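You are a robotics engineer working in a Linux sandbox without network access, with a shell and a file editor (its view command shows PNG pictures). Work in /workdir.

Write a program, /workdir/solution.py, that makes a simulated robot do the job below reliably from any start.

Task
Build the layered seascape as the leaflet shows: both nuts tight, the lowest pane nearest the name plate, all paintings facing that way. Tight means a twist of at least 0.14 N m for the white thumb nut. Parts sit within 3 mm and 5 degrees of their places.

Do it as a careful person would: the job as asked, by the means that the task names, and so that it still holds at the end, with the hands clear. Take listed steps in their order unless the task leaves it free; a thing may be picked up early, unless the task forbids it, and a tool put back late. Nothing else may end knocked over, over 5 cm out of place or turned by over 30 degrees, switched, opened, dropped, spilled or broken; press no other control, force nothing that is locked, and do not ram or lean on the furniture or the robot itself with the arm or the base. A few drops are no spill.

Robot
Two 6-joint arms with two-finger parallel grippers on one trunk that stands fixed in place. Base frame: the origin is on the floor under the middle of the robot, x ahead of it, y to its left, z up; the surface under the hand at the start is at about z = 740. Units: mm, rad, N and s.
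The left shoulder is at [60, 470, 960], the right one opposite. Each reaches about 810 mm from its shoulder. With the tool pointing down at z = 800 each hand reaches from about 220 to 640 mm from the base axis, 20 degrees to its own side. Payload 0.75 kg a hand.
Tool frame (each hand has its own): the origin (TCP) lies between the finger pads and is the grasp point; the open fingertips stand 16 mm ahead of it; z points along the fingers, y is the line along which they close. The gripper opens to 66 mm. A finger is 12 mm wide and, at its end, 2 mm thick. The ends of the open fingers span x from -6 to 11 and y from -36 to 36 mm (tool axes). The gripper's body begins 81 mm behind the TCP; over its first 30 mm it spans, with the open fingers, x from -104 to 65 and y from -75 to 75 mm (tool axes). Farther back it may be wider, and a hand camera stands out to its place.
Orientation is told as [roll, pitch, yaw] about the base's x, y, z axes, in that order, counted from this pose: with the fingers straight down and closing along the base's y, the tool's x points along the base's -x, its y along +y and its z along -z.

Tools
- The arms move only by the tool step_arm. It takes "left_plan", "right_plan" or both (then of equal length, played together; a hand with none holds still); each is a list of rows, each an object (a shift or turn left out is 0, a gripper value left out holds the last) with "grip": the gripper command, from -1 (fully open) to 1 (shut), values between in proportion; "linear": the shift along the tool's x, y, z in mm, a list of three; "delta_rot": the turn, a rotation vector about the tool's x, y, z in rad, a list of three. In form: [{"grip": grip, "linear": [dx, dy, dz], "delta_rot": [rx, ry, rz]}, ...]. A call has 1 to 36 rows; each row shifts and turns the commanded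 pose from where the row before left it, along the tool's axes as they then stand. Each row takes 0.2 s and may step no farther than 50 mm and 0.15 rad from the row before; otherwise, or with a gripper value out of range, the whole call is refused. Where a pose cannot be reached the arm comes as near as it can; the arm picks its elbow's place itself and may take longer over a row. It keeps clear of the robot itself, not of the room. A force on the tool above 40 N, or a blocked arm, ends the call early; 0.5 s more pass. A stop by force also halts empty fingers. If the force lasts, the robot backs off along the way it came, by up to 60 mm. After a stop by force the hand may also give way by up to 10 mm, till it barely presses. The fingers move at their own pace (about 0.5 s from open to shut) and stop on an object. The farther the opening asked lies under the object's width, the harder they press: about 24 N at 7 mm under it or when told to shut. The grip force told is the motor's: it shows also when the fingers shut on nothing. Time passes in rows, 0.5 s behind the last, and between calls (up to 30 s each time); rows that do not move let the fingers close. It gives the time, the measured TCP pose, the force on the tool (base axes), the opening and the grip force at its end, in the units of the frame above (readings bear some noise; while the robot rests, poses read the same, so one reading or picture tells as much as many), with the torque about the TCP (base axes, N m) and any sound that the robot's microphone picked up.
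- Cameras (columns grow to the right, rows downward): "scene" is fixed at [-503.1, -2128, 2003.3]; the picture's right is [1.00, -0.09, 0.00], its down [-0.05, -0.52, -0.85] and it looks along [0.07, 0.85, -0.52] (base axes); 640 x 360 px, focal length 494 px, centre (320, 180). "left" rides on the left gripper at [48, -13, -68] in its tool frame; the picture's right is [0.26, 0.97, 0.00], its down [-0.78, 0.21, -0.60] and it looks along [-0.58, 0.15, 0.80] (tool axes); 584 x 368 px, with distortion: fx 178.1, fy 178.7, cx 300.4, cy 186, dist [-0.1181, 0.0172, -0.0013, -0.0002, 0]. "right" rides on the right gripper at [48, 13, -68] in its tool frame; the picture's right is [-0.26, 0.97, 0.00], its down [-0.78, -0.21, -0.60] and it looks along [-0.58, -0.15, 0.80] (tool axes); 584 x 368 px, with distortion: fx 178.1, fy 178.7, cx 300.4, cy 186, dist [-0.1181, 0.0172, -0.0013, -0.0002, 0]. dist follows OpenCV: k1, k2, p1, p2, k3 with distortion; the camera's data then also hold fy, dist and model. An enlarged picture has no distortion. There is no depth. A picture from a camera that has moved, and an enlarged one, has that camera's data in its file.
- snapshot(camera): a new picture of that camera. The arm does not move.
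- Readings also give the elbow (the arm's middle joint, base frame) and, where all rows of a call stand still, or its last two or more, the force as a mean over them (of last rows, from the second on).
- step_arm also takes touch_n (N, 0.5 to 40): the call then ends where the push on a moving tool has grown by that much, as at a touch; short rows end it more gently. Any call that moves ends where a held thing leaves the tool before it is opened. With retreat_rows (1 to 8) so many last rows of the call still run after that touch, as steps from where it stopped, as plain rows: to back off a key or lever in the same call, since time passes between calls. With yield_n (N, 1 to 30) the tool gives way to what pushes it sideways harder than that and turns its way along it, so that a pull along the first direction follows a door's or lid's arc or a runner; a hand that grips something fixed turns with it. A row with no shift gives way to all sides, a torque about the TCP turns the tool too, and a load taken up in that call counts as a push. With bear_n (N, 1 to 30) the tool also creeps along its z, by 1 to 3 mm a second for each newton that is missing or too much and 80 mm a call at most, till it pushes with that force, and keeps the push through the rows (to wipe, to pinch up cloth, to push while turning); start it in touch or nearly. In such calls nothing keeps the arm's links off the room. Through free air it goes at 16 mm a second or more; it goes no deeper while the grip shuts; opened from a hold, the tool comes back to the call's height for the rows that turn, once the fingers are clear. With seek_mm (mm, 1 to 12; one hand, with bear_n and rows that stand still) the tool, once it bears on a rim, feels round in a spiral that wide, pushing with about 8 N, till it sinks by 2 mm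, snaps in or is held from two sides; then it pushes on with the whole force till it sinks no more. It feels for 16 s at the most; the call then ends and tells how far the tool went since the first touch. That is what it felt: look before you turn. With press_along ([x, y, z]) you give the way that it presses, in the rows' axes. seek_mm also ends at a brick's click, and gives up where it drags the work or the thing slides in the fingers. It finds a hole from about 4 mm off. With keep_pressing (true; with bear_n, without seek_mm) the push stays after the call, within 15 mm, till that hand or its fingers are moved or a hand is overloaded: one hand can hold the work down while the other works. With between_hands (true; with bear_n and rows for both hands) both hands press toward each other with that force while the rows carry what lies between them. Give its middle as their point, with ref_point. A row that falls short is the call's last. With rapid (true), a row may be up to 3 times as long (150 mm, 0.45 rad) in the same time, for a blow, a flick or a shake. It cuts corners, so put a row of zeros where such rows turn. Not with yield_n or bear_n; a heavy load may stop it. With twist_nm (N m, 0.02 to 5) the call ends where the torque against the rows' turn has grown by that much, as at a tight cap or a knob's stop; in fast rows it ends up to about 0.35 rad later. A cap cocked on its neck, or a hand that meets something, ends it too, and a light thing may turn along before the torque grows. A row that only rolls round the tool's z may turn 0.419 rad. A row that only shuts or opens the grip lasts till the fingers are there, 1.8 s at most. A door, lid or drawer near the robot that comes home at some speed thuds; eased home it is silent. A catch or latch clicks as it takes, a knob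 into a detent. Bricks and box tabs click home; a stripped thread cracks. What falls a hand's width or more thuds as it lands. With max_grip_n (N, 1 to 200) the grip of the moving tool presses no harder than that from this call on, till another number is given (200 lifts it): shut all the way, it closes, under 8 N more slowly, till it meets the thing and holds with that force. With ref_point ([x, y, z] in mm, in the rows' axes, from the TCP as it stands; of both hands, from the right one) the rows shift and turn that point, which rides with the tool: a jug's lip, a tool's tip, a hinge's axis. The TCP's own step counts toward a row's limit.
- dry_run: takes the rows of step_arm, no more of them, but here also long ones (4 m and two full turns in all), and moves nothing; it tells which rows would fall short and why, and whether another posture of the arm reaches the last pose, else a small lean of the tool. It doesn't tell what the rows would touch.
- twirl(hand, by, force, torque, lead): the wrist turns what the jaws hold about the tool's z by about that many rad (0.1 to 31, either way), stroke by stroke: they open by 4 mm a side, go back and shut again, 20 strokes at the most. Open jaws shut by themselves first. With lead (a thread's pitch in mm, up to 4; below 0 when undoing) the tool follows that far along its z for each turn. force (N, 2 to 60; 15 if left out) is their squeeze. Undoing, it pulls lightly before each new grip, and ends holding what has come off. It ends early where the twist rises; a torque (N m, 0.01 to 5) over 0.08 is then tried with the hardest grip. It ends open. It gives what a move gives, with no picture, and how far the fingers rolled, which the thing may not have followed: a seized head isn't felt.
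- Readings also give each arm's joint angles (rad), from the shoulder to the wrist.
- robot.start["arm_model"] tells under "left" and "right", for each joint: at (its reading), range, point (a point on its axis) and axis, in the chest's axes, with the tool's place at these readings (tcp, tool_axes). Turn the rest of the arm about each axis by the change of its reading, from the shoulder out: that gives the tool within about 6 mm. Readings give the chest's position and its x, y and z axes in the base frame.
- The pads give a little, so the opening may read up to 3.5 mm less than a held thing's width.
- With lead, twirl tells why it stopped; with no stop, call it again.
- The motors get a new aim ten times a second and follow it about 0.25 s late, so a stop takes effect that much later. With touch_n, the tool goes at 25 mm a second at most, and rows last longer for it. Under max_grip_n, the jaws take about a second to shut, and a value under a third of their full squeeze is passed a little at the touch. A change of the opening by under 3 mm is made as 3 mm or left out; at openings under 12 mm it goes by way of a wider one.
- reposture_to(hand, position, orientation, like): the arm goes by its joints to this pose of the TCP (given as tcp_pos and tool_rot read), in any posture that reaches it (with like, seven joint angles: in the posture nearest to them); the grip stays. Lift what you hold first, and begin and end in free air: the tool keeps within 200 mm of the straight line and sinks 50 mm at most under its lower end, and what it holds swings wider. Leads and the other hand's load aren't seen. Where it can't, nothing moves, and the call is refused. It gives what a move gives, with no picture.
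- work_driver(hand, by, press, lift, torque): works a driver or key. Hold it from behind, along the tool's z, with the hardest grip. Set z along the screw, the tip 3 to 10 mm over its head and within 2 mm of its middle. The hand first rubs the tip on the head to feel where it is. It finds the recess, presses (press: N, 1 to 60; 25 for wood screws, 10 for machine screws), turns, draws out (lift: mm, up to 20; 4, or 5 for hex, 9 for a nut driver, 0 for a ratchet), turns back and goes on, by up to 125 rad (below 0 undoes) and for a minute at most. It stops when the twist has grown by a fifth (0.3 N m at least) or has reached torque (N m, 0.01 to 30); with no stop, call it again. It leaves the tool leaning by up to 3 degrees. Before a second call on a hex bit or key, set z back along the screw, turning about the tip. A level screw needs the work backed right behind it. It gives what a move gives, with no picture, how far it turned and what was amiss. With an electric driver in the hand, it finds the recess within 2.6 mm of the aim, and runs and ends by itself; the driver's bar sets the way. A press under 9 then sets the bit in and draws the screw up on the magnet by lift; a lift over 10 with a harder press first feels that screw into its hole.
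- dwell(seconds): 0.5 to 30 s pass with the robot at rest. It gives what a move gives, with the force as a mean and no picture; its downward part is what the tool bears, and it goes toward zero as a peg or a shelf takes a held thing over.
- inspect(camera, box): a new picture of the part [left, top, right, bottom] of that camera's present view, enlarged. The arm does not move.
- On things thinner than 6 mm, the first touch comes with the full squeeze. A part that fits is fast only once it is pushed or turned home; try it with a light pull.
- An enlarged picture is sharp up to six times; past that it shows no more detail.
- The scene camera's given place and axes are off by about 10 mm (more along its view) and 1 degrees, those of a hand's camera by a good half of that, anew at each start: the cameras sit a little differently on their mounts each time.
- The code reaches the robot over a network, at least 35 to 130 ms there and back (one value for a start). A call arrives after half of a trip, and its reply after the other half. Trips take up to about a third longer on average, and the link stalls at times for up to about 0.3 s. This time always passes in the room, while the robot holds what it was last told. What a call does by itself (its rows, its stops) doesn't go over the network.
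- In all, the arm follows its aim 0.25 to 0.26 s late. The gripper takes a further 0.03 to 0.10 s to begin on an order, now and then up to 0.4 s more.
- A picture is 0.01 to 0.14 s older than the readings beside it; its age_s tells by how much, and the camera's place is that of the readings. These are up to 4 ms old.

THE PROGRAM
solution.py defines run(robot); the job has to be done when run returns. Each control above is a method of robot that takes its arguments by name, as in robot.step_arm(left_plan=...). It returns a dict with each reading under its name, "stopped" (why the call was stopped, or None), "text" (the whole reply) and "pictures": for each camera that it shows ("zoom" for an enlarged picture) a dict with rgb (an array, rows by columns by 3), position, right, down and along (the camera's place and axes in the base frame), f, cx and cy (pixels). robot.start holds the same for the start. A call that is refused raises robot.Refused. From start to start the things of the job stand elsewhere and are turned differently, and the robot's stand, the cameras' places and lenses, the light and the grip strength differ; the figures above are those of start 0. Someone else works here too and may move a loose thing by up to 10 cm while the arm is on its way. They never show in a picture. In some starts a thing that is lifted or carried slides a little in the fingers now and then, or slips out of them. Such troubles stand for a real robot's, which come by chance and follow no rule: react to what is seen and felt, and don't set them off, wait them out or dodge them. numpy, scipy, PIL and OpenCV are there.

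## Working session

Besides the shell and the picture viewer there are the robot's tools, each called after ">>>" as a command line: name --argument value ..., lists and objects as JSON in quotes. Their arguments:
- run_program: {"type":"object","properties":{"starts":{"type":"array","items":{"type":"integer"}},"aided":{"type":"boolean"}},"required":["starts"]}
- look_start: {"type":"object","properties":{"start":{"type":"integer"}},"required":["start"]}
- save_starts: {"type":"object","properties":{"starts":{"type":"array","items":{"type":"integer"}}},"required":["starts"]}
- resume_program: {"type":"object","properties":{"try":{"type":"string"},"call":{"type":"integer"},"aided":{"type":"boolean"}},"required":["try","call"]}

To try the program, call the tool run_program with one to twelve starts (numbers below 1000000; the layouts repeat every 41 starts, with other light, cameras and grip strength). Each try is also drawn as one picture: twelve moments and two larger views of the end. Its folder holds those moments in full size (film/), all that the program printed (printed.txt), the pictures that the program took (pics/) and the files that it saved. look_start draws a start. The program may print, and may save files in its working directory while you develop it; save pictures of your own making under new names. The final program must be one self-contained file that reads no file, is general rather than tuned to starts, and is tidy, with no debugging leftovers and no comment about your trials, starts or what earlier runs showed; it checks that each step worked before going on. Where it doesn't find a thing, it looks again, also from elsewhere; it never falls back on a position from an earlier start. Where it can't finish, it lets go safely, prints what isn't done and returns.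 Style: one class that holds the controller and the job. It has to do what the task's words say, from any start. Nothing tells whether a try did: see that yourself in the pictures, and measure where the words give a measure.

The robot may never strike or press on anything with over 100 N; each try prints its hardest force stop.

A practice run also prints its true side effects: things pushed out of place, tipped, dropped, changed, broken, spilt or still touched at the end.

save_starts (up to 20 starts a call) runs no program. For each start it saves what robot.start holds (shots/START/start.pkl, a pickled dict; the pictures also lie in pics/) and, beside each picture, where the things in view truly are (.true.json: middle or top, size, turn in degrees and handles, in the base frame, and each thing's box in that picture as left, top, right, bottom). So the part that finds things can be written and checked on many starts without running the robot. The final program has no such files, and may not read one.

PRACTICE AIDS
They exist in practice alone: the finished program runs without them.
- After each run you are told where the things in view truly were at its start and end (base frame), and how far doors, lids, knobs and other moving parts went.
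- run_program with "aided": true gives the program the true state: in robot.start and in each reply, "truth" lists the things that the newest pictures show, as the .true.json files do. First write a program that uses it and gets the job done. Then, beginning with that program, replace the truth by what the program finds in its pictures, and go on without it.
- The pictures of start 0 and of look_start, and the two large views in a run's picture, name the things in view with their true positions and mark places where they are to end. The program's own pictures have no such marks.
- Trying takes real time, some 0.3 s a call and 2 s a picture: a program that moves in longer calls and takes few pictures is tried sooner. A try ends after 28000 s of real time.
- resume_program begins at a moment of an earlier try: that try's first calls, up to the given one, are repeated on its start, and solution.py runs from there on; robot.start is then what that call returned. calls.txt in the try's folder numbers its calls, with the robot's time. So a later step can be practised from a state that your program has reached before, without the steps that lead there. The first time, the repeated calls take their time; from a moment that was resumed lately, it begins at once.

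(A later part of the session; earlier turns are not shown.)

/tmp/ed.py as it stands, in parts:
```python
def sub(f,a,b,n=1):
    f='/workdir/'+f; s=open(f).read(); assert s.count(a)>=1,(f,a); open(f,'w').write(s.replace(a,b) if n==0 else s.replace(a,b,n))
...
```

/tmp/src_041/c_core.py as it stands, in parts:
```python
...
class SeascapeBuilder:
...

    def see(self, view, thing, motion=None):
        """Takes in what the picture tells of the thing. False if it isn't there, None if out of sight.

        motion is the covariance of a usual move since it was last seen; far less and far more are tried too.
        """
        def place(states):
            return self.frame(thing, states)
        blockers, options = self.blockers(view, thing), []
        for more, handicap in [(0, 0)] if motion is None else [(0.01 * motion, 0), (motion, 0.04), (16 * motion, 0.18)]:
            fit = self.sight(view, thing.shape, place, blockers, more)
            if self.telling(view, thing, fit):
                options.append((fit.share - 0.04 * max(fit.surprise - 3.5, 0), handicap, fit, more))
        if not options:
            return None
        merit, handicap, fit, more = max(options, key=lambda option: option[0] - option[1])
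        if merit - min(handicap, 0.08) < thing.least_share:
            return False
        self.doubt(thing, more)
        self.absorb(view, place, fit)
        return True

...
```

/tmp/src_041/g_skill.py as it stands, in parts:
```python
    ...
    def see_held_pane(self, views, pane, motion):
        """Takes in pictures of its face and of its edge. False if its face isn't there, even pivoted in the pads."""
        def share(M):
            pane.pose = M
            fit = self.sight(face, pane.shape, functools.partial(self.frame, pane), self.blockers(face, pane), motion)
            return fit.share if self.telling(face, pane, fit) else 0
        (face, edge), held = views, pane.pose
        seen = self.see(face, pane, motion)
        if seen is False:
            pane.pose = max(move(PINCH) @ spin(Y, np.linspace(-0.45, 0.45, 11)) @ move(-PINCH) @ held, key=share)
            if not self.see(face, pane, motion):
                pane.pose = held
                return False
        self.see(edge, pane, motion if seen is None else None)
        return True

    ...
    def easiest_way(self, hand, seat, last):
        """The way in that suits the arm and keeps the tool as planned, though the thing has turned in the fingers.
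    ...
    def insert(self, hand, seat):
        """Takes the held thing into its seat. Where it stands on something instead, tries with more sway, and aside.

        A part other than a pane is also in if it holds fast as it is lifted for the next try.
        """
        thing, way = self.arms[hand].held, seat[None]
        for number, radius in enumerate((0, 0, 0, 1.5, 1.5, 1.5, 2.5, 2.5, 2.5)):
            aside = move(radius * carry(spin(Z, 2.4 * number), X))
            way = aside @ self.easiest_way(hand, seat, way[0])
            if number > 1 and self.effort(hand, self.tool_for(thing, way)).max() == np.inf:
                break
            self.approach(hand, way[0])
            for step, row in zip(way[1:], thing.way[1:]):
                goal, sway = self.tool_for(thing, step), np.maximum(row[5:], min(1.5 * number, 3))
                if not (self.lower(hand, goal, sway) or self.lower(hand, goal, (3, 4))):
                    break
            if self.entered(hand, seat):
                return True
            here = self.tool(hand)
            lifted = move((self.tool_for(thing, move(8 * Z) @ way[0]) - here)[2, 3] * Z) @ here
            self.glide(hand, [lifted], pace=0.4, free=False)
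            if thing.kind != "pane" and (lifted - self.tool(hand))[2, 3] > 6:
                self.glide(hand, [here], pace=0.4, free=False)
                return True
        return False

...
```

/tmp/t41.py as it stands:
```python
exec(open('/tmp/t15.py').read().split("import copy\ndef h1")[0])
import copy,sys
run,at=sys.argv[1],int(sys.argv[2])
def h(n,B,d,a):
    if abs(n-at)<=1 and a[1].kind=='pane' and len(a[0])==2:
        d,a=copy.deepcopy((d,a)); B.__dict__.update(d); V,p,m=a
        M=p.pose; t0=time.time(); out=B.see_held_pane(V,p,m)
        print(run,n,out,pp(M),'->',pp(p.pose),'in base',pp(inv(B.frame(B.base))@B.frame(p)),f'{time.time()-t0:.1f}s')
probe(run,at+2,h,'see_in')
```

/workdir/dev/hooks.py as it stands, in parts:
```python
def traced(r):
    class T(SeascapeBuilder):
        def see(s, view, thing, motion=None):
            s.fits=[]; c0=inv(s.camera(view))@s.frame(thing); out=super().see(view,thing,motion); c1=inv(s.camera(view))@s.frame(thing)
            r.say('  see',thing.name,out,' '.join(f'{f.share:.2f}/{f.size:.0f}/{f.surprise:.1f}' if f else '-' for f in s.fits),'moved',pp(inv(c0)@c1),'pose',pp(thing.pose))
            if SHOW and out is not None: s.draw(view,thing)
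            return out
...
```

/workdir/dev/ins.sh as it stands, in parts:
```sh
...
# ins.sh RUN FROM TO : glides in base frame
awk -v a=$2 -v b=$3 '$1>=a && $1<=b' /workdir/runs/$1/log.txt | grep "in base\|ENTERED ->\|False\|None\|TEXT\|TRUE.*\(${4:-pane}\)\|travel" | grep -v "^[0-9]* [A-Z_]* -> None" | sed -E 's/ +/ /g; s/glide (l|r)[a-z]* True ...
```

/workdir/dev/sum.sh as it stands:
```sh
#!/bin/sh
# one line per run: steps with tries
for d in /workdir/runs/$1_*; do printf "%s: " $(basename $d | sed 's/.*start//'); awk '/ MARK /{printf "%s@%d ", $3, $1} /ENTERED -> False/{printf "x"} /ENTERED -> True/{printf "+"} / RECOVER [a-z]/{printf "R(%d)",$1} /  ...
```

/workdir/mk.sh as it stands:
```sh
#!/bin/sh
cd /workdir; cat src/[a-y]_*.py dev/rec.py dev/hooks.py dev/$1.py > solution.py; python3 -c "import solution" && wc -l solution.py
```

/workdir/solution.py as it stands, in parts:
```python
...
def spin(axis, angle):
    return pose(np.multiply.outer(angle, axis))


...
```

>>> run_program --starts '[501,504,492,498,493,502]' --aided true

```text
start 501: the program ran to its end; ended at 1066 s after 632 calls; force stops 0; side effects: none; picture: runs/041_start501/film.png
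truly, at the start (base frame, mm): seascape base middle [487.0, 139.0, 778.0], turned -88.0 degrees; light bar middle [337.0, 133.0, 758.0], turned 2.0 degrees; notched rail middle [491.0, 278.0, 763.0], turned 92.0 degrees; notched rail middle [502.0, 0.0, 763.0], turned -88.0 degrees; sand pane middle [367.0, -141.0, 775.0], turned -88.0 degrees; surf pane middle [332.0, 408.0, 781.0], turned -88.0 degrees; wave pane middle [476.0, -137.0, 787.0], turned -88.0 degrees; boat pane middle [417.0, 411.0, 793.0], turned -88.0 degrees; lighthouse pane middle [502.0, 414.0, 799.0], turned -88.0 degrees; hill pane middle [592.0, -153.0, 805.0], turned -88.0 degrees; sunset pane middle [593.0, 438.0, 811.0], turned -88.0 degrees; white thumb nut middle [289.0, 80.0, 759.0], turned -85.0 degrees; white thumb nut middle [358.0, 14.0, 759.0], turned 51.0 degrees; seascape board middle [556.0, 141.0, 751.0], turned -88.0 degrees; seascape leaflet middle [728.0, 147.0, 883.0], turned -88.0 degrees
truly, at the end (base frame, mm): seascape base middle [383.0, 120.0, 778.0], turned -92.0 degrees; light bar middle [383.0, 120.0, 771.0], turned -92.0 degrees; notched rail middle [385.0, 186.0, 785.0], turned 88.0 degrees; notched rail middle [382.0, 55.0, 785.0], turned -92.0 degrees; sand pane middle [318.0, 122.0, 806.0], turned -92.0 degrees; surf pane middle [339.0, 122.0, 812.0], turned -92.0 degrees; wave pane middle [362.0, 120.0, 818.0], turned -92.0 degrees; boat pane middle [383.0, 120.0, 824.0], turned -92.0 degrees; lighthouse pane middle [405.0, 120.0, 830.0], turned -92.0 degrees; hill pane middle [426.0, 119.0, 836.0], turned -92.0 degrees; sunset pane middle [449.0, 118.0, 842.0], turned -92.0 degrees; white thumb nut middle [385.0, 191.0, 807.0], turned 13.0 degrees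; white thumb nut middle [381.0, 49.0, 807.0], turned -40.0 degrees; teal t-shirt middle [473.0, -470.0, 770.0], its own corners (two of the hem, then the upper outer ends) [[396.0, -449.0, 742.0], [462.0, -499.0, 745.0], [461.0, -556.0, 741.0], [418.0, -381.0, 741.0]], the middle of its top edge [572.0, -495.0, 749.0], 18% lying open; seascape board middle [557.0, 141.0, 751.0], turned -88.0 degrees
A nut is tight: the twist on it has reached 0.30 N m.
A nut is tight: the twist on it has reached 0.35 N m.

start 504: the program ran to its end; ended at 916 s after 527 calls; force stops 0; side effects: none; picture: runs/041_start504/film.png
truly, at the start (base frame, mm): seascape base middle [535.0, 30.0, 778.0], turned -90.0 degrees; light bar middle [385.0, 30.0, 758.0], turned 0.0 degrees; notched rail middle [523.0, 194.0, 763.0], turned -104.0 degrees; notched rail middle [459.0, -184.0, 763.0], turned -166.0 degrees; sand pane middle [405.0, -245.0, 775.0], turned -90.0 degrees; surf pane middle [390.0, 305.0, 781.0], turned -90.0 degrees; wave pane middle [515.0, -245.0, 787.0], turned -90.0 degrees; boat pane middle [475.0, 305.0, 793.0], turned -90.0 degrees; lighthouse pane middle [560.0, 305.0, 799.0], turned -90.0 degrees; hill pane middle [630.0, -265.0, 805.0], turned -90.0 degrees; sunset pane middle [652.0, 325.0, 811.0], turned -90.0 degrees; white thumb nut middle [364.0, -219.0, 759.0], turned -116.0 degrees; white thumb nut middle [345.0, 288.0, 759.0], turned -107.0 degrees; seascape board middle [605.0, 30.0, 751.0], turned -90.0 degrees
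truly, at the end (base frame, mm): seascape base middle [433.0, 43.0, 778.0], turned -97.0 degrees; light bar middle [432.0, 43.0, 771.0], turned 83.0 degrees; notched rail middle [440.0, 108.0, 785.0], turned 83.0 degrees; notched rail middle [425.0, -22.0, 785.0], turned -97.0 degrees; sand pane middle [367.0, 51.0, 806.0], turned -97.0 degrees; surf pane middle [389.0, 48.0, 812.0], turned -97.0 degrees; wave pane middle [411.0, 45.0, 818.0], turned -97.0 degrees; boat pane middle [433.0, 43.0, 824.0], turned -96.0 degrees; lighthouse pane middle [454.0, 40.0, 830.0], turned -96.0 degrees; hill pane middle [476.0, 38.0, 836.0], turned -97.0 degrees; sunset pane middle [498.0, 35.0, 842.0], turned -96.0 degrees; white thumb nut middle [424.0, -28.0, 807.0], turned -107.0 degrees; white thumb nut middle [441.0, 114.0, 807.0], turned 162.0 degrees; teal t-shirt middle [524.0, -620.0, 770.0], its own corners (two of the hem, then the upper outer ends) [[446.0, -599.0, 742.0], [512.0, -649.0, 745.0], [511.0, -706.0, 741.0], [468.0, -531.0, 741.0]], the middle of its top edge [622.0, -645.0, 749.0], 18% lying open; blue glass block middle [625.0, 478.0, 751.0], turned 75.0 degrees
A nut is tight: the twist on it has reached 0.30 N m.
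A nut is tight: the twist on it has reached 0.35 N m.

start 492: the program ran to its end; ended at 1292 s after 739 calls; force stops 0; side effects: none; picture: runs/041_start492/film.png
truly, at the start (base frame, mm): seascape base middle [535.0, 30.0, 778.0], turned -90.0 degrees; light bar middle [388.0, 13.0, 758.0], turned 10.0 degrees; notched rail middle [545.0, 169.0, 763.0], turned 90.0 degrees; notched rail middle [544.0, -144.0, 763.0], turned 91.0 degrees; sand pane middle [405.0, -245.0, 775.0], turned -90.0 degrees; surf pane middle [390.0, 305.0, 781.0], turned -90.0 degrees; wave pane middle [515.0, -245.0, 787.0], turned -90.0 degrees; boat pane middle [475.0, 305.0, 793.0], turned -90.0 degrees; lighthouse pane middle [560.0, 305.0, 799.0], turned -90.0 degrees; hill pane middle [630.0, -265.0, 805.0], turned -90.0 degrees; sunset pane middle [652.0, 325.0, 811.0], turned -90.0 degrees; white thumb nut middle [466.0, -101.0, 759.0], turned 167.0 degrees; white thumb nut middle [422.0, 285.0, 759.0], turned -178.0 degrees; seascape board middle [605.0, 30.0, 751.0], turned -90.0 degrees
truly, at the end (base frame, mm): seascape base middle [424.0, 15.0, 778.0], turned -93.0 degrees; light bar middle [424.0, 15.0, 771.0], turned 88.0 degrees; notched rail middle [427.0, 81.0, 785.0], turned 87.0 degrees; notched rail middle [422.0, -50.0, 785.0], turned -93.0 degrees; sand pane middle [359.0, 18.0, 806.0], turned -92.0 degrees; surf pane middle [381.0, 17.0, 812.0], turned -93.0 degrees; wave pane middle [402.0, 16.0, 818.0], turned -92.0 degrees; boat pane middle [424.0, 15.0, 824.0], turned -92.0 degrees; lighthouse pane middle [446.0, 14.0, 830.0], turned -93.0 degrees; hill pane middle [468.0, 13.0, 836.0], turned -92.0 degrees; sunset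 pane middle [490.0, 12.0, 842.0], turned -92.0 degrees; white thumb nut middle [421.0, -56.0, 807.0], turned 171.0 degrees; white thumb nut middle [428.0, 87.0, 807.0], turned -83.0 degrees; teal t-shirt middle [524.0, -620.0, 770.0], its own corners (two of the hem, then the upper outer ends) [[446.0, -599.0, 742.0], [512.0, -649.0, 745.0], [511.0, -706.0, 741.0], [468.0, -531.0, 741.0]], the middle of its top edge [622.0, -645.0, 749.0], 18% lying open; blue glass block middle [625.0, 478.0, 751.0], turned 75.0 degrees
A nut is tight: the twist on it has reached 0.28 N m.
A nut is tight: the twist on it has reached 0.26 N m.

start 498: the program ran to its end; ended at 931 s after 528 calls; force stops 0; side effects: none; picture: runs/041_start498/film.png
truly, at the start (base frame, mm): seascape base middle [507.0, 31.0, 778.0], turned -86.0 degrees; light bar middle [327.0, 125.0, 758.0], turned -168.0 degrees; notched rail middle [507.0, 170.0, 763.0], turned 94.0 degrees; notched rail middle [486.0, -115.0, 763.0], turned -74.0 degrees; sand pane middle [398.0, -253.0, 775.0], turned -86.0 degrees; surf pane middle [343.0, 295.0, 781.0], turned -86.0 degrees; wave pane middle [508.0, -245.0, 787.0], turned -86.0 degrees; boat pane middle [427.0, 301.0, 793.0], turned -86.0 degrees; lighthouse pane middle [512.0, 307.0, 799.0], turned -86.0 degrees; hill pane middle [624.0, -256.0, 805.0], turned -86.0 degrees; sunset pane middle [603.0, 334.0, 811.0], turned -86.0 degrees; white thumb nut middle [347.0, -163.0, 759.0], turned -152.0 degrees; white thumb nut middle [308.0, 258.0, 759.0], turned -45.0 degrees; seascape board middle [577.0, 36.0, 751.0], turned -86.0 degrees; seascape leaflet middle [748.0, 49.0, 883.0], turned -86.0 degrees
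truly, at the end (base frame, mm): seascape base middle [408.0, 19.0, 778.0], turned -85.0 degrees; light bar middle [408.0, 20.0, 771.0], turned 95.0 degrees; notched rail middle [403.0, 85.0, 785.0], turned 95.0 degrees; notched rail middle [414.0, -46.0, 785.0], turned -85.0 degrees; sand pane middle [343.0, 14.0, 806.0], turned -86.0 degrees; surf pane middle [365.0, 16.0, 812.0], turned -86.0 degrees; wave pane middle [387.0, 18.0, 818.0], turned -85.0 degrees; boat pane middle [408.0, 20.0, 824.0], turned -85.0 degrees; lighthouse pane middle [431.0, 21.0, 830.0], turned -85.0 degrees; hill pane middle [453.0, 23.0, 836.0], turned -85.0 degrees; sunset pane middle [474.0, 25.0, 842.0], turned -85.0 degrees; white thumb nut middle [414.0, -52.0, 807.0], turned -61.0 degrees; white thumb nut middle [403.0, 91.0, 807.0], turned -42.0 degrees; teal t-shirt middle [474.0, -570.0, 770.0], its own corners (two of the hem, then the upper outer ends) [[396.0, -549.0, 742.0], [462.0, -599.0, 745.0], [461.0, -656.0, 741.0], [418.0, -481.0, 741.0]], the middle of its top edge [572.0, -595.0, 749.0], 18% lying open; blue glass block middle [575.0, 528.0, 751.0], turned 75.0 degrees
A nut is tight: the twist on it has reached 0.30 N m.
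A nut is tight: the twist on it has reached 0.34 N m.

start 493: the program ran to its end; ended at 866 s after 512 calls; force stops 0; side effects: none; picture: runs/041_start493/film.png
truly, at the start (base frame, mm): seascape base middle [535.0, 24.0, 778.0], turned -89.0 degrees; light bar middle [390.0, 34.0, 758.0], turned 7.0 degrees; notched rail middle [523.0, 177.0, 763.0], turned -110.0 degrees; notched rail middle [547.0, -115.0, 763.0], turned -89.0 degrees; sand pane middle [409.0, -253.0, 775.0], turned -89.0 degrees; surf pane middle [386.0, 297.0, 781.0], turned -89.0 degrees; wave pane middle [519.0, -252.0, 787.0], turned -89.0 degrees; boat pane middle [471.0, 298.0, 793.0], turned -89.0 degrees; lighthouse pane middle [556.0, 299.0, 799.0], turned -89.0 degrees; hill pane middle [634.0, -270.0, 805.0], turned -89.0 degrees; sunset pane middle [648.0, 320.0, 811.0], turned -89.0 degrees; white thumb nut middle [467.0, -219.0, 759.0], turned -22.0 degrees; white thumb nut middle [340.0, 254.0, 759.0], turned 17.0 degrees; seascape board middle [605.0, 25.0, 751.0], turned -89.0 degrees
truly, at the end (base frame, mm): seascape base middle [421.0, 9.0, 778.0], turned -93.0 degrees; light bar middle [421.0, 9.0, 771.0], turned 87.0 degrees; notched rail middle [425.0, 75.0, 785.0], turned 87.0 degrees; notched rail middle [418.0, -56.0, 785.0], turned -93.0 degrees; sand pane middle [355.0, 13.0, 806.0], turned -93.0 degrees; surf pane middle [378.0, 12.0, 812.0], turned -93.0 degrees; wave pane middle [400.0, 10.0, 818.0], turned -93.0 degrees; boat pane middle [422.0, 10.0, 824.0], turned -93.0 degrees; lighthouse pane middle [444.0, 8.0, 830.0], turned -93.0 degrees; hill pane middle [465.0, 7.0, 836.0], turned -93.0 degrees; sunset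 pane middle [487.0, 6.0, 842.0], turned -93.0 degrees; white thumb nut middle [417.0, -62.0, 807.0], turned -22.0 degrees; white thumb nut middle [425.0, 81.0, 807.0], turned 97.0 degrees; blue glass block middle [625.0, 478.0, 751.0], turned 75.0 degrees; teal t-shirt middle [523.0, -620.0, 770.0], its own corners (two of the hem, then the upper outer ends) [[446.0, -599.0, 742.0], [512.0, -649.0, 745.0], [511.0, -706.0, 741.0], [468.0, -531.0, 741.0]], the middle of its top edge [622.0, -645.0, 749.0], 18% lying open
A nut is tight: the twist on it has reached 0.31 N m.
A nut is tight: the twist on it has reached 0.33 N m.

start 502: the program ran to its end; ended at 864 s after 498 calls; force stops 0; side effects: none; picture: runs/041_start502/film.png
truly, at the start (base frame, mm): seascape base middle [530.0, 19.0, 778.0], turned -91.0 degrees; light bar middle [351.0, 5.0, 758.0], turned -172.0 degrees; notched rail middle [542.0, 158.0, 763.0], turned 89.0 degrees; notched rail middle [538.0, -121.0, 763.0], turned -91.0 degrees; sand pane middle [396.0, -254.0, 775.0], turned -91.0 degrees; surf pane middle [389.0, 296.0, 781.0], turned -91.0 degrees; wave pane middle [506.0, -256.0, 787.0], turned -91.0 degrees; boat pane middle [474.0, 295.0, 793.0], turned -91.0 degrees; lighthouse pane middle [559.0, 293.0, 799.0], turned -91.0 degrees; hill pane middle [621.0, -278.0, 805.0], turned -91.0 degrees; sunset pane middle [652.0, 312.0, 811.0], turned -91.0 degrees; white thumb nut middle [434.0, 206.0, 759.0], turned -133.0 degrees; seascape board middle [600.0, 18.0, 751.0], turned -91.0 degrees
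truly, at the end (base frame, mm): seascape base middle [431.0, 7.0, 778.0], turned -91.0 degrees; light bar middle [431.0, 8.0, 771.0], turned -91.0 degrees; notched rail middle [432.0, 73.0, 785.0], turned 89.0 degrees; notched rail middle [430.0, -58.0, 785.0], turned -90.0 degrees; sand pane middle [365.0, 8.0, 806.0], turned -91.0 degrees; surf pane middle [387.0, 8.0, 812.0], turned -91.0 degrees; wave pane middle [409.0, 7.0, 818.0], turned -91.0 degrees; boat pane middle [431.0, 7.0, 824.0], turned -91.0 degrees; lighthouse pane middle [453.0, 7.0, 830.0], turned -91.0 degrees; hill pane middle [475.0, 7.0, 836.0], turned -91.0 degrees; sunset pane middle [497.0, 7.0, 842.0], turned -91.0 degrees; white thumb nut middle [431.0, -64.0, 807.0], turned 47.0 degrees; white thumb nut middle [432.0, 79.0, 807.0], turned -43.0 degrees; blue glass block middle [625.0, 478.0, 751.0], turned 75.0 degrees; teal t-shirt middle [523.0, -620.0, 770.0], its own corners (two of the hem, then the upper outer ends) [[446.0, -599.0, 742.0], [512.0, -649.0, 745.0], [511.0, -706.0, 741.0], [468.0, -531.0, 741.0]], the middle of its top edge [622.0, -645.0, 749.0], 18% lying open
A nut is tight: the twist on it has reached 0.34 N m.
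A nut is tight: the twist on it has reached 0.30 N m.
```

```bash
cd /workdir; sh dev/sum.sh 041; ls -l --time-style=full-iso runs/041_*/log.txt | cut -c30-
```

```text
492: found@47 +bar@70 d+Lra(113)t+rails@146 dnear@174 +n+nnuts@350 Lsa(350)+sand@379 Lsu(379)+surf@408 Lwa(408)+wave@437 Lbo(437)+boat@469 Lli(469)+lighthouse@499 Lhi(499)xxdLhi(551)Lhi(553)xxxxxdLhi(645)+hill@695 Lsu(695)+Lsu(734)sunset@736 true@738 
493: found@48 +bar@71 +d+rails@130 near@141 +n+nnuts@304 Lsa(304)+sand@332 Lsu(332)+surf@361 Lwa(361)+wave@390 Lbo(390)+boat@421 Lli(421)+lighthouse@450 Lhi(450)+hill@479 Lsu(479)+sunset@508 true@511 
498: found@47 +bar@69 ++rails@113 dnear@139 Lnu(143)t+n+nnuts@319 Lsa(319)+sand@347 Lsu(347)+surf@376 Lwa(376)+wave@406 Lbo(406)+boat@437 Lli(437)+lighthouse@466 Lhi(466)+hill@495 Lsu(495)+sunset@524 true@527 
501: found@46 +bar@68 ++rails@111 ddnear@152 +n+nnuts@355 Lsa(355)xxxdLsa(420)Lsa(422)+sand@450 Lsu(450)+surf@479 Lwa(479)+wave@508 Lbo(508)+boat@540 Lli(540)+lighthouse@570 Lhi(570)+hill@599 Lsu(599)+sunset@628 true@631 
502: found@47 +bar@70 ++rails@114 near@125 +n+nnuts@271 Lsa(271)S(281)R(281)Lsa(283)+sand@318 Lsu(318)+surf@347 Lwa(347)+wave@376 Lbo(376)+boat@407 Lli(407)+lighthouse@436 Lhi(436)+hill@465 Lsu(465)+sunset@494 true@497 
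504: found@46 +bar@70 dS(93)R(93)Lra(95)++rails@142 near@154 +n+nnuts@305 Lsa(305)+sand@333 Lsu(333)+surf@362 Lwa(362)+wave@391 Lbo(391)+boat@422 Lli(422)+lighthouse@451 Lhi(451)+hill@480 Lsu(480)x+sunset@523 true@526 
23 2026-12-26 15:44:05.823645381 +0000 runs/041_start492/log.txt
49 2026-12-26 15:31:31.296052457 +0000 runs/041_start493/log.txt
49 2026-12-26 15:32:48.627616818 +0000 runs/041_start498/log.txt
74 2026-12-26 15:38:11.319630429 +0000 runs/041_start501/log.txt
81 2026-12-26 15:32:02.059614854 +0000 runs/041_start502/log.txt
67 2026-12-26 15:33:12.088568479 +0000 runs/041_start504/log.txt
```

```bash
cd /workdir; f(){ awk -v a=$2 -v b=$3 '$1>=a && $1<=b' runs/041_start$1/log.txt | grep -E "glide.*in base|ENTERED ->|PLAN|SET_DOWN|out of reach|see (hill|sand|sunset)" | sed 's/ glide//; s/F \[[^]]*\]//; s/moved ([^)]*)//' | cut -c1-150; }; echo 492; f 492 499 522; echo 501; f 501 355 378; echo 504; f 504 480 505
```

```text
492
499 PLAN hill pane ('right', 0, 1.7, np.float64(53.0), '(7.3,0.0,105.0|0.0,32.0,0.0)')
502   see hill pane True 0.70/109/0.8 0.72/109/0.9 0.73/108/0.4  pose (25.2,-295.5,-0.1|0.2,-0.2,-90.1)
510   right True miss [ 0.25 -1.91 -2.32] [-0.18  0.11 -0.08]  op 4.6 in base (219.2,-273.1,33.1|0.0,-0.4,-87.7)
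514   see hill pane True 0.72/151/2.2 0.72/150/1.2 0.72/149/0.6  pose (-50.0,-0.0,93.7|0.0,147.6,0.0)
514   see hill pane True 0.66/85/1.2  pose (-50.1,0.0,93.9|0.0,147.6,0.0)
515   right True miss [-0.46 -0.44 -0.18] [-0.11  0.04 -0.09]  op 4.6 in base (43.5,3.8,67.1|6.2,6.2,-89.9)
517   see hill pane True 0.75/143/1.0 0.75/142/0.4 0.74/143/0.3  pose (-50.1,0.0,94.1|0.0,147.6,0.0)
517   see hill pane True 0.65/88/0.6  pose (-50.2,-0.0,94.2|0.0,147.6,0.0)
518   right True miss [0.61 0.44 1.65] [ 0.08 -0.05 -0.05]  op 4.6 in base (44.7,5.1,62.0|6.4,6.3,-89.9)
520   right True miss [-1.1   1.76 -2.4 ] [ 0.02 -0.21  0.13]  op 4.6 in base (43.1,-1.7,47.5|6.5,6.1,-89.7)
501
355 PLAN sand pane ('right', 0, 0.7, np.float64(53.0), '(7.3,0.0,45.0|0.0,32.0,0.0)')
358   see sand pane True 0.83/100/0.3 0.83/100/0.2 0.83/100/0.1  pose (-200.0,-275.4,0.0|0.2,-0.2,-90.0)
366   right True miss [-0.13 -1.64 -2.18] [-0.4   0.51 -0.19]  op 4.2 in base (2.0,-269.2,30.9|-0.7,0.5,-83.3)
370   see sand pane True 0.73/148/1.6 0.73/148/1.0 0.73/148/0.5  pose (-14.7,0.0,41.1|-0.0,148.2,0.0)
370   see sand pane True 0.74/70/1.2  pose (-14.8,0.0,41.1|-0.0,148.1,0.0)
371   right True miss [1.08 2.34 2.26] [ 0.01 -0.11 -0.13]  op 4.2 in base (-65.0,6.9,69.6|6.4,6.2,-90.0)
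373   see sand pane True 0.74/146/0.7 0.74/146/0.3 0.75/146/0.2  pose (-14.7,0.0,41.0|-0.0,148.1,0.0)
373   see sand pane True 0.78/71/0.7  pose (-14.7,0.0,41.0|-0.0,148.1,0.0)
374   right True miss [-0.51 -0.64  0.38] [-0.08 -0.04 -0.05]  op 4.2 in base (-66.4,3.8,60.7|6.3,6.2,-89.9)
376   right True miss [ 0.62  1.9  -1.72] [ 0.18 -0.1  -0.26]  op 4.2 in base (-65.4,-1.4,48.2|6.5,6.4,-90.1)
504
480   see hill pane True 0.86/143/1.0 0.86/143/0.9 0.87/143/0.5  pose (44.1,0.1,31.0|0.0,-0.2,-89.9)
480   see hill pane None 0.60/34/0.3  pose (44.1,0.1,31.0|0.0,-0.2,-89.9)
480 PLAN sunset pane ('left', 0, 3.4, np.float64(53.0), '(-7.3,0.0,117.0|-49.6,0.0,173.0)')
483   see sunset pane True 0.77/131/2.2 0.77/131/1.4 0.78/131/0.4  pose (46.4,293.9,-0.0|-3.7,3.8,-90.0)
491   left True miss [1.32 0.16 1.02] [0.14 0.14 0.04]  op 4.4 in base (185.2,305.4,37.6|2.2,-1.5,-83.2)
495   see sunset pane True 0.53/156/1.2 0.53/156/0.8 0.56/158/1.7  pose (-54.5,0.0,100.5|172.8,0.0,50.2)
495   see sunset pane True 0.66/62/2.1  pose (-54.3,0.1,99.9|172.8,0.1,50.2)
496   left True miss [-0.35  0.37 -1.41] [ 0.28 -0.15  0.06]  op 4.4 in base (65.9,-3.6,65.8|-6.0,-6.1,-89.8)
498   see sunset pane True 0.52/151/0.7 0.52/151/0.4 0.55/154/1.6  pose (-54.2,0.1,100.1|172.8,0.1,50.2)
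498   see sunset pane True 0.69/62/1.6  pose (-54.2,0.1,99.8|172.8,0.1,50.2)
499   left True miss [ 0.28  0.36 -0.72] [ 0.3  -0.05  0.32]  op 4.4 in base (66.4,-3.5,59.5|-6.0,-6.1,-89.5)
501   left True miss [-2.58 -3.82 -3.73] [-0.19  0.16 -0.71]  op 4.4 in base (63.3,-1.0,46.2|-6.6,-6.3,-90.5)
503   left True miss [0.93 0.82 1.86] [-0.36 -0.11  0.18]  op 4.4 in base (67.1,0.7,33.9|-0.2,-0.4,-89.8)
505   see sunset pane False 0.50/106/0.6 0.53/108/0.6 0.53/108/0.5  pose (-54.2,0.1,99.9|172.8,0.1,50.2)
505   see sunset pane False 0.50/106/0.6 0.53/108/0.6 0.53/108/0.5  pose (-54.2,0.1,99.9|172.8,0.1,50.2)
505 ENTERED -> False
```

```bash
cd /workdir; f(){ awk -v a=$2 -v b=$3 '$1>=a && $1<=b' runs/041_start$1/log.txt | grep -vE "see (base|board)|TRUE (sea|light|notch|white|teal|blue)" | sed 's/ glide//; s/moved ([^)]*)//' | cut -c1-190; }; echo 492; f 492 518 540; echo 501; f 501 374 392; grep -c "TRUE" runs/041_start501/log.txt
```

```text
492
518   right True miss [0.61 0.44 1.65] [ 0.08 -0.05 -0.05] F [1.8, 2.8, 3.9] op 4.6 in base (44.7,5.1,62.0|6.4,6.3,-89.9)
520   right True miss [-1.1   1.76 -2.4 ] [ 0.02 -0.21  0.13] F [18.1, 17.4, -5.5] op 4.6 in base (43.1,-1.7,47.5|6.5,6.1,-89.7)
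523   right True miss [ 2.1  -0.66  8.32] [ 0.58 -0.2  -0.25] F [-15.2, -16.9, 5.6] op 4.6 in base (46.5,0.1,40.4|0.6,0.3,-90.2)
524 ENTERED right
525     TRUE hill pane [471.0, 19.0, 843.0] yaw -93.0 z [777.0, 909.0] tilt=12
526   see hill pane True 0.37/99/0.5 0.40/103/1.4 0.66/107/1.7  pose (-33.7,-0.4,102.9|-0.1,158.5,0.4)
526   see hill pane True 0.70/84/1.4  pose (-33.3,-1.9,103.1|0.2,158.6,1.5)
526 ENTERED -> False
527   right True miss [-0.37 -0.23 -3.92] [-0.24 -0.01  0.05] F [-0.4, -0.9, -9.9] op 4.6 in base (45.1,16.5,65.9|8.3,9.5,-89.6)
528  travel right True [465.73  -5.82 932.57] miss [-0.72 -0.89 -4.55]
529     TRUE hill pane [468.0, 9.0, 877.0] yaw -93.0 z [814.0, 940.0] tilt=8
530   see hill pane True 0.70/149/0.7 0.70/150/0.4 0.70/150/0.4  pose (-33.1,-1.9,103.1|0.3,158.7,1.5)
530   see hill pane True 0.67/82/1.8  pose (-33.5,-1.6,103.3|0.1,158.7,1.3)
531   right True miss [0.07 0.79 1.54] [ 0.29 -0.18 -0.12] F [-16.2, -14.5, -3.1] op 4.6 in base (44.4,5.8,69.0|6.7,6.4,-89.9)
532     TRUE hill pane [469.0, 11.0, 874.0] yaw -93.0 z [811.0, 937.0] tilt=8
533   see hill pane True 0.71/147/0.5 0.71/147/0.4 0.71/147/0.4  pose (-33.6,-1.6,103.3|0.1,158.6,1.2)
533   see hill pane True 0.72/87/1.3  pose (-33.9,-1.4,103.4|0.0,158.6,1.1)
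534   right True miss [ 0.67 -0.81 -1.32] [ 0.01 -0.05 -0.17] F [2.7, 4.2, 4.4] op 4.6 in base (44.9,3.7,59.0|6.3,6.2,-90.0)
540 ENTERED right
501
374   right True miss [-0.51 -0.64  0.38] [-0.08 -0.04 -0.05] F [1.3, 3.4, 4.5] op 4.2 in base (-66.4,3.8,60.7|6.3,6.2,-89.9)
376   right True miss [ 0.62  1.9  -1.72] [ 0.18 -0.1  -0.26] F [12.4, 21.6, -7.0] op 4.2 in base (-65.4,-1.4,48.2|6.5,6.4,-90.1)
379   right True miss [0.46 2.96 7.03] [ 0.78 -0.23 -0.1 ] F [-9.5, -19.0, 7.9] op 4.2 in base (-65.6,3.1,39.2|0.8,0.5,-90.1)
380 ENTERED right
381     TRUE sand pane [322.0, 134.0, 815.0] yaw -95.0 z [781.0, 848.0] tilt=9
382   see sand pane True 0.45/118/3.0 0.49/123/2.0 0.78/129/1.2  pose (-9.9,-0.2,42.7|0.0,156.1,0.4)
382   see sand pane True 0.88/72/0.9  pose (-10.4,-0.3,42.9|-0.1,156.0,0.6)
382 ENTERED -> False
383   right True miss [ 0.39  0.42 -5.46] [-0.41  0.34 -0.36] F [-0.7, -1.0, -8.4] op 4.2 in base (-65.1,8.2,62.9|5.6,7.0,-90.5)
384  travel right True [309.52 121.65 868.18] miss [-0.23  1.21 -3.22]
385     TRUE sand pane [321.0, 131.0, 847.0] yaw -95.0 z [814.0, 880.0] tilt=8
386   see sand pane True 0.72/148/0.4 0.72/148/0.4 0.72/148/0.3  pose (-10.4,-0.3,42.9|-0.1,155.9,0.7)
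386   see sand pane True 0.80/73/0.5  pose (-10.5,-0.2,42.9|-0.1,155.9,0.7)
387   right True miss [ 0.47 -0.2   0.64] [0.22 0.02 0.19] F [10.7, 19.6, -4.2] op 4.2 in base (-65.6,4.5,68.0|6.4,6.5,-89.6)
388     TRUE sand pane [322.0, 130.0, 842.0] yaw -94.0 z [809.0, 876.0] tilt=9
389   see sand pane True 0.72/145/1.0 0.73/146/0.4 0.73/145/0.2  pose (-10.4,-0.2,42.8|-0.1,155.9,0.7)
389   see sand pane True 0.82/74/0.4  pose (-10.4,-0.2,42.8|-0.1,155.9,0.7)
390   right True miss [-0.93  0.58 -1.05] [0.11 0.07 0.11] F [-1.4, -3.7, 3.4] op 4.2 in base (-67.1,5.1,59.3|6.3,6.4,-89.7)
197
```

```bash
cd /workdir; f(){ awk -v a=$2 -v b=$3 '$1>=a && $1<=b' runs/041_start$1/log.txt | grep -E "glide.*in base|ENTERED ->|PLAN|TRUE (hill|sand)|out of reach" | sed 's/ glide//; s/F \[[^]]*\]//; s/op [0-9.]* //; s/right True//' | cut -c1-130; }; f 492 534 695 | grep -vE "z \[(8|79)" | head -90; grep "TRUE seascape base" runs/041_start492/log.txt | tail -4
```

```text
534    miss [ 0.67 -0.81 -1.32] [ 0.01 -0.05 -0.17]  in base (44.9,3.7,59.0|6.3,6.2,-90.0)
541     TRUE hill pane [470.0, 20.0, 842.0] yaw -93.0 z [775.0, 909.0] tilt=13
542 ENTERED -> False
543    miss [-0.31  1.93  5.04] [ 0.08 -0.14 -0.  ]  in base (45.2,21.0,75.3|9.9,9.9,-89.7)
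546     TRUE hill pane [628.0, -267.0, 830.0] yaw -90.0 z [774.0, 885.0] tilt=1
547    miss [-2.21 -0.84 -2.01] [-0.27  0.35 -0.07]  in base (215.9,-272.1,12.5|-0.3,-0.2,-87.5)
548    miss [ 3.39 -0.12 11.68] [ 0.37 -1.24 -0.32]  in base (224.5,-269.7,11.8|1.5,-0.9,-87.8)
553     TRUE hill pane [630.0, -266.0, 805.0] yaw -90.0 z [750.0, 860.0] tilt=0
553 PLAN hill pane ('right', 0, 2.2, np.float64(53.0), '(18.1,0.0,104.0|0.0,40.0,0.0)')
563    miss [-0.29  0.19 -1.06] [ 0.03 -0.1   0.46]  in base (217.2,-270.9,34.3|0.1,-0.3,-86.6)
568    miss [-0.48 -0.21 -5.04] [-0.55  0.59  0.36]  in base (42.4,3.3,62.0|5.4,6.3,-89.5)
571    miss [ 1.33  0.78 -0.09] [0.13 0.23 0.38]  in base (44.7,5.5,60.3|6.2,6.6,-89.5)
573    miss [-1.8   1.1  -2.07] [ 0.09 -0.15  0.27]  in base (42.3,-2.3,47.8|6.5,6.3,-89.6)
577 ENTERED -> False
578    miss [2.9  2.55 0.26] [ 0.01 -0.04  0.02]  in base (46.0,6.0,66.5|2.9,2.7,-89.5)
582    miss [ 0.34 -0.22 -1.92] [ 0.03  0.34 -0.11]  in base (43.8,-4.7,65.4|-6.5,-6.0,-89.9)
585    miss [ 1.15 -0.02  2.56] [ 0.25 -0.36  0.18]  in base (45.8,-4.0,62.9|-5.8,-6.4,-89.7)
590     TRUE hill pane [470.0, 15.0, 848.0] yaw -92.0 z [789.0, 908.0] tilt=4
591 ENTERED -> False
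592    miss [0.11 0.66 0.4 ] [0.21 0.05 0.26]  in base (45.2,-1.4,69.3|-3.1,-3.0,-89.4)
596    miss [ 0.94 -0.49 -0.75] [ 0.18 -0.16  0.04]  in base (45.2,4.4,66.7|6.5,6.3,-89.8)
599    miss [-0.53  0.16 -0.46] [ 0.2  -0.13  0.04]  in base (43.6,5.0,60.0|6.5,6.4,-89.8)
606     TRUE hill pane [470.0, 21.0, 843.0] yaw -93.0 z [778.0, 909.0] tilt=12
607 ENTERED -> False
608    miss [ 1.83  2.45 -1.73] [-0.    0.16  0.09]  in base (46.2,20.8,68.4|8.4,9.0,-89.8)
612    miss [ 0.05 -0.09 -1.54] [-0.06 -0.    0.04]  in base (45.0,5.5,65.8|6.2,6.2,-89.8)
615    miss [0.17 0.15 0.41] [ 0.01 -0.02  0.01]  in base (45.1,5.9,60.8|6.3,6.3,-89.8)
622     TRUE hill pane [469.0, 24.0, 842.0] yaw -93.0 z [775.0, 910.0] tilt=14
623 ENTERED -> False
624    miss [-0.4   1.82  0.59] [-0.02  0.05  0.04]  in base (43.6,24.6,72.2|10.8,10.5,-90.0)
628    miss [1.   2.   4.45] [ 0.15 -0.14  0.03]  in base (43.6,6.6,71.9|6.5,6.3,-89.8)
631    miss [1.24 1.57 3.82] [ 0.12 -0.29  0.01]  in base (44.2,6.1,64.2|6.6,6.2,-89.8)
636     TRUE sand pane [359.0, 18.0, 806.0] yaw -93.0 z [781.0, 831.0] tilt=0
636     TRUE hill pane [467.0, 19.0, 842.0] yaw -93.0 z [776.0, 909.0] tilt=12
637 ENTERED -> False
638    miss [-3.02  0.59 -7.42] [-0.4   0.32 -0.01]  in base (39.5,17.1,63.0|9.4,9.6,-90.0)
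641     TRUE hill pane [617.0, -269.0, 815.0] yaw -89.0 z [759.0, 871.0] tilt=3
642    miss [-1.25  1.64 -5.74] [ 0.11  0.84 -0.2 ]  in base (217.0,-269.5,8.9|-0.2,0.3,-87.5)
643    miss [-1.12  1.8   2.29] [ 0.3   0.3  -0.18]  in base (218.1,-268.9,2.4|0.4,0.1,-87.4)
647     TRUE hill pane [652.0, -267.0, 762.0] yaw -90.0 z [750.0, 775.0] tilt=100
663    miss [-1.46  0.3  -0.56] [-0.18 -0.06  0.12]  in base (191.0,-260.3,91.9|-106.8,48.2,-86.6)
664 PLAN hill pane ('left', 0, 1.6, np.float64(53.0), '(-16.4,0.0,106.0|-37.4,0.0,176.1)')
666     TRUE hill pane [329.0, -21.0, 1025.0] yaw -90.0 z [949.0, 1101.0] tilt=26
670     TRUE hill pane [328.0, -21.0, 1026.0] yaw -90.0 z [950.0, 1102.0] tilt=26
682   left True miss [-1.48  0.06 -2.66] [ 0.35  0.04 -0.13]  in base (42.4,-3.9,64.5|-6.1,-6.0,-90.0)
685   left True miss [-1.88 -0.52 -0.56] [-0.08  0.09 -0.31]  in base (41.8,-5.3,59.8|-6.4,-6.3,-90.1)
687   left True miss [-1.   -2.66 -2.98] [-0.13  0.29 -0.42]  in base (42.4,0.5,46.9|-6.6,-6.2,-90.2)
689   left True miss [ 0.65 -0.1  -0.47] [ 0.12  0.14 -0.1 ]  in base (44.4,0.6,31.5|-0.0,0.2,-90.1)
690     TRUE hill pane [468.0, 13.0, 836.0] yaw -92.0 z [781.0, 892.0] tilt=1
691 ENTERED -> True
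694     TRUE hill pane [468.0, 13.0, 836.0] yaw -92.0 z [781.0, 891.0] tilt=0
695 PLAN sunset pane ('left', 0, 3.8, np.float64(53.0), '(-8.1,0.0,116.0|-61.6,0.0,169.1)')
315     TRUE seascape base [423.0, 13.0, 778.0] yaw -92.0 z [750.0, 806.0] tilt=0
322     TRUE seascape base [424.0, 15.0, 778.0] yaw -92.0 z [750.0, 806.0] tilt=0
329     TRUE seascape base [424.0, 16.0, 778.0] yaw -93.0 z [750.0, 806.0] tilt=0
350     TRUE seascape base [424.0, 15.0, 778.0] yaw -93.0 z [750.0, 806.0] tilt=0
```

```bash
cd /workdir; grep -E "TRUE (seascape base|sand)" runs/041_start501/log.txt | awk '$1>=330 && $1<=450' | cut -c1-110;  awk '$1>=390 && $1<=450' runs/041_start501/log.txt | grep -E "glide.*in base|ENTERED ->|PLAN" | sed 's/ glide//; s/F \[[^]]*\]//; s/op [0-9.]* //; s/right True//' | cut -c1-130; grep -n "NOTCH\|PITCH" src/b_shapes.py | head -12
```

```text
337     TRUE seascape base [388.0, 125.0, 778.0] yaw -94.0 z [750.0, 806.0] tilt=0
355     TRUE seascape base [386.0, 125.0, 778.0] yaw -95.0 z [750.0, 806.0] tilt=0
369     TRUE sand pane [322.0, 133.0, 853.0] yaw -95.0 z [821.0, 886.0] tilt=8
370     TRUE sand pane [322.0, 133.0, 853.0] yaw -95.0 z [820.0, 886.0] tilt=8
372     TRUE sand pane [322.0, 134.0, 844.0] yaw -95.0 z [811.0, 877.0] tilt=8
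381     TRUE seascape base [386.0, 125.0, 778.0] yaw -94.0 z [750.0, 806.0] tilt=0
381     TRUE sand pane [322.0, 134.0, 815.0] yaw -95.0 z [781.0, 848.0] tilt=9
385     TRUE sand pane [321.0, 131.0, 847.0] yaw -95.0 z [814.0, 880.0] tilt=8
388     TRUE sand pane [322.0, 130.0, 842.0] yaw -94.0 z [809.0, 876.0] tilt=9
395     TRUE seascape base [385.0, 123.0, 778.0] yaw -93.0 z [750.0, 806.0] tilt=0
395     TRUE sand pane [321.0, 129.0, 821.0] yaw -94.0 z [793.0, 848.0] tilt=2
399     TRUE sand pane [322.0, 129.0, 849.0] yaw -93.0 z [815.0, 883.0] tilt=9
402     TRUE sand pane [321.0, 129.0, 847.0] yaw -94.0 z [812.0, 881.0] tilt=10
411     TRUE seascape base [384.0, 121.0, 778.0] yaw -92.0 z [750.0, 806.0] tilt=0
411     TRUE sand pane [319.0, 133.0, 811.0] yaw -93.0 z [772.0, 850.0] tilt=14
416     TRUE sand pane [366.0, -142.0, 798.0] yaw -88.0 z [773.0, 823.0] tilt=0
422     TRUE sand pane [367.0, -140.0, 775.0] yaw -88.0 z [750.0, 800.0] tilt=0
435     TRUE sand pane [320.0, 123.0, 852.0] yaw -92.0 z [818.0, 885.0] tilt=8
438     TRUE sand pane [319.0, 123.0, 842.0] yaw -92.0 z [809.0, 875.0] tilt=8
439     TRUE sand pane [319.0, 123.0, 842.0] yaw -92.0 z [808.0, 875.0] tilt=8
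445     TRUE seascape base [383.0, 120.0, 778.0] yaw -92.0 z [750.0, 806.0] tilt=0
445     TRUE sand pane [318.0, 122.0, 806.0] yaw -92.0 z [781.0, 831.0] tilt=0
390    miss [-0.93  0.58 -1.05] [0.11 0.07 0.11]  in base (-67.1,5.1,59.3|6.3,6.4,-89.7)
396 ENTERED -> False
397    miss [ 0.84  0.04 -1.9 ] [-0.31  0.09 -0.17]  in base (-63.9,2.2,65.0|0.3,0.4,-91.2)
401    miss [1.5  1.84 4.99] [ 0.42 -0.05 -0.08]  in base (-64.6,6.8,72.4|6.6,6.6,-89.9)
404    miss [ 0.65 -0.47 -1.65] [-0.29  0.08 -0.13]  in base (-65.3,3.8,58.6|6.0,6.1,-90.0)
412 ENTERED -> False
413    miss [ 1.05  0.37 -1.57] [-0.16 -0.07 -0.25]  in base (-64.6,16.1,68.1|10.9,10.6,-90.9)
417    miss [-0.32  0.52 -0.93] [ 0.    0.01 -0.01]  in base (-8.2,-263.3,13.9|-0.2,-0.3,-85.9)
418    miss [-0.27  1.08  0.98] [ 0.19 -0.02  0.21]  in base (-8.1,-262.7,1.3|0.0,-0.1,-85.7)
422 PLAN sand pane ('right', 0, 1.4, np.float64(53.0), '(10.9,-0.0,48.4|37.4,-0.0,176.1)')
432    miss [-1.77 -0.96  0.91] [-0.25  0.19  0.24]  in base (-9.6,-263.7,36.7|-0.4,-0.4,-85.8)
437    miss [ 0.72 -1.41  0.41] [ 0.02 -0.15  0.26]  in base (-65.2,3.1,67.8|6.4,6.2,-89.6)
440    miss [ 0.14 -0.51  0.44] [ 0.02 -0.11 -0.12]  in base (-65.7,4.0,60.8|6.4,6.2,-90.0)
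442    miss [-1.46  2.33  1.51] [ 0.29 -0.13 -0.14]  in base (-67.4,-1.0,51.4|6.6,6.4,-90.0)
444    miss [-0.68 -1.19 -1.17] [-0.57  0.04  0.19]  in base (-66.7,-2.2,30.7|-0.5,-0.4,-89.8)
446 ENTERED -> True
450 PLAN surf pane ('left', 0, -0.1, np.float64(53.0), '(4.2,0.0,59.5|0.0,8.0,0.0)')
123:NOTCH_FLOOR = 9.0
124:PITCH = 22.0                                # from notch to notch
155:    solids = [box(-86, 86, -4.9, 17, 0, RAIL_HEIGHT), box(-86, 86, -16.5, -4.9, 0, NOTCH_FLOOR)]
156:    tooth = [(8, NOTCH_FLOOR), (8, RAIL_HEIGHT - 4.1), (6.2, RAIL_HEIGHT + 0.06)]
157:    for middle in (np.arange(8) - 3.5) * PITCH:
```

```bash
cd /workdir; cat > /tmp/e2.py <<'E'
exec(open('/tmp/ed.py').read())
sub('src/c_core.py','''    def see(self, view, thing, motion=None):''','''    def see(self, view, thing, motion=None, lenience=0):''')
sub('src/c_core.py','''< thing.least_share:
            return False''','''< thing.least_share - lenience:
            return False''')
sub('src/g_skill.py','''            if not self.see(face, pane, motion):
                pane.pose = held''','''            if not self.see(face, pane, motion, lenience=0.1):
                pane.pose = held''')
sub('src/g_skill.py','''            way = aside @ self.easiest_way(hand, seat, way[0])
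''','''            turn = spin(Z, radians((0, 1, -1)[number % 3]) * (thing.kind == "pane"))
            way = aside @ self.easiest_way(hand, seat @ turn, way[0])
''')
sub('src/g_skill.py','''        """Takes the held thing into its seat. Where it stands on something instead, tries with more sway, and aside.

        A part other than a pane is also in if it holds fast as it is lifted for the next try.
''','''        """Takes the held thing into its seat. Where it stands on something instead, tries with more sway, and aside.

        A pane is then also turned a little. Any other part is in if it holds fast as it is lifted for the next try.
''')
sub('dev/hooks.py','def see(s, view, thing, motion=None):','def see(s, view, thing, motion=None, **k):')
sub('dev/hooks.py','super().see(view,thing,motion)','super().see(view,thing,motion,**k)')
E
python3 /tmp/e2.py; awk 'length>120' src/*.py; sh mk.sh j1
sed -i "s/'see_in')/sys.argv[3])/; s/a\[1\].kind=='pane' and len(a\[0\])==2/a[1].kind=='pane' and len(a[0])==2/" /tmp/t41.py
(OMP_NUM_THREADS=1 timeout 100 python3 /tmp/t41.py 039_start492 560 see_in 2>&1 | tail -1) & (OMP_NUM_THREADS=1 timeout 100 python3 /tmp/t41.py 041_start504 505 see_held_pane 2>&1 | tail -1) ; wait
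cat src/*.py > solution.py; python3 - <<'E'
import solution as s, numpy as np
print(s.spin(s.Z, s.radians((0,1,-1)[1])*True).round(3), s.spin(s.Z, s.radians((0,1,-1)[1])*False).shape)
E
python3 -m pyflakes solution.py 2>&1 | head; head -30 solution.py; tail -8 solution.py
```

```text
2325 solution.py
[[ 1.    -0.017  0.     0.   ]
 [ 0.017  1.     0.     0.   ]
 [ 0.     0.     1.     0.   ]
 [ 0.     0.     0.     1.   ]] (4, 4)
python3.13: No module named pyflakes
"""Builds the layered seascape: light bar, rails, thumb nuts, then the panes.

The hand cameras fit edge models of the parts. One Kalman filter holds the
errors of both arms and the poses of all parts, so that every picture also
calibrates the arm that took it. Units are mm and rad; poses are 4 x 4
matrices, and the geometry helpers work on stacks of them.
"""
import contextlib
import functools
import itertools
from types import SimpleNamespace as Record

import cv2
import numpy as np
from numpy import degrees, pi, radians
from numpy.linalg import inv, norm
from scipy.spatial import ConvexHull, KDTree
from scipy.spatial.transform import Rotation

X, Y, Z = np.eye(3)
SIDE = {"left": 1, "right": -1}
OTHER = {"left": "right", "right": "left"}
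DOWN = np.diag([-1.0, 1, -1, 1])            # the tool at roll = pitch = yaw = 0
FLOOR = 750.0                               # top of the felt board
TABLE = 740.0


# ---------------------------------------------------------------- geometry

def pose(turn=(0, 0, 0), shift=(0, 0, 0)):
        else:
            print("The seascape is built.")
        for hand in SIDE:
            self.withdraw(hand)


def run(robot):
    SeascapeBuilder(robot).build()
```

```bash
cd /workdir; cat src/*.py > solution.py; cp solution.py fallback_042.py; cp -r src /tmp/src_042; grep -n "lenience" solution.py; pkill -f t41.py; uptime
```

```text
874:    def see(self, view, thing, motion=None, lenience=0):
889:        if merit - min(handicap, 0.08) < thing.least_share - lenience:
1792:            if not self.see(face, pane, motion, lenience=0.1):
 15:49:18 up 21:19,  0 users,  load average: 1.65, 0.76, 0.50
```

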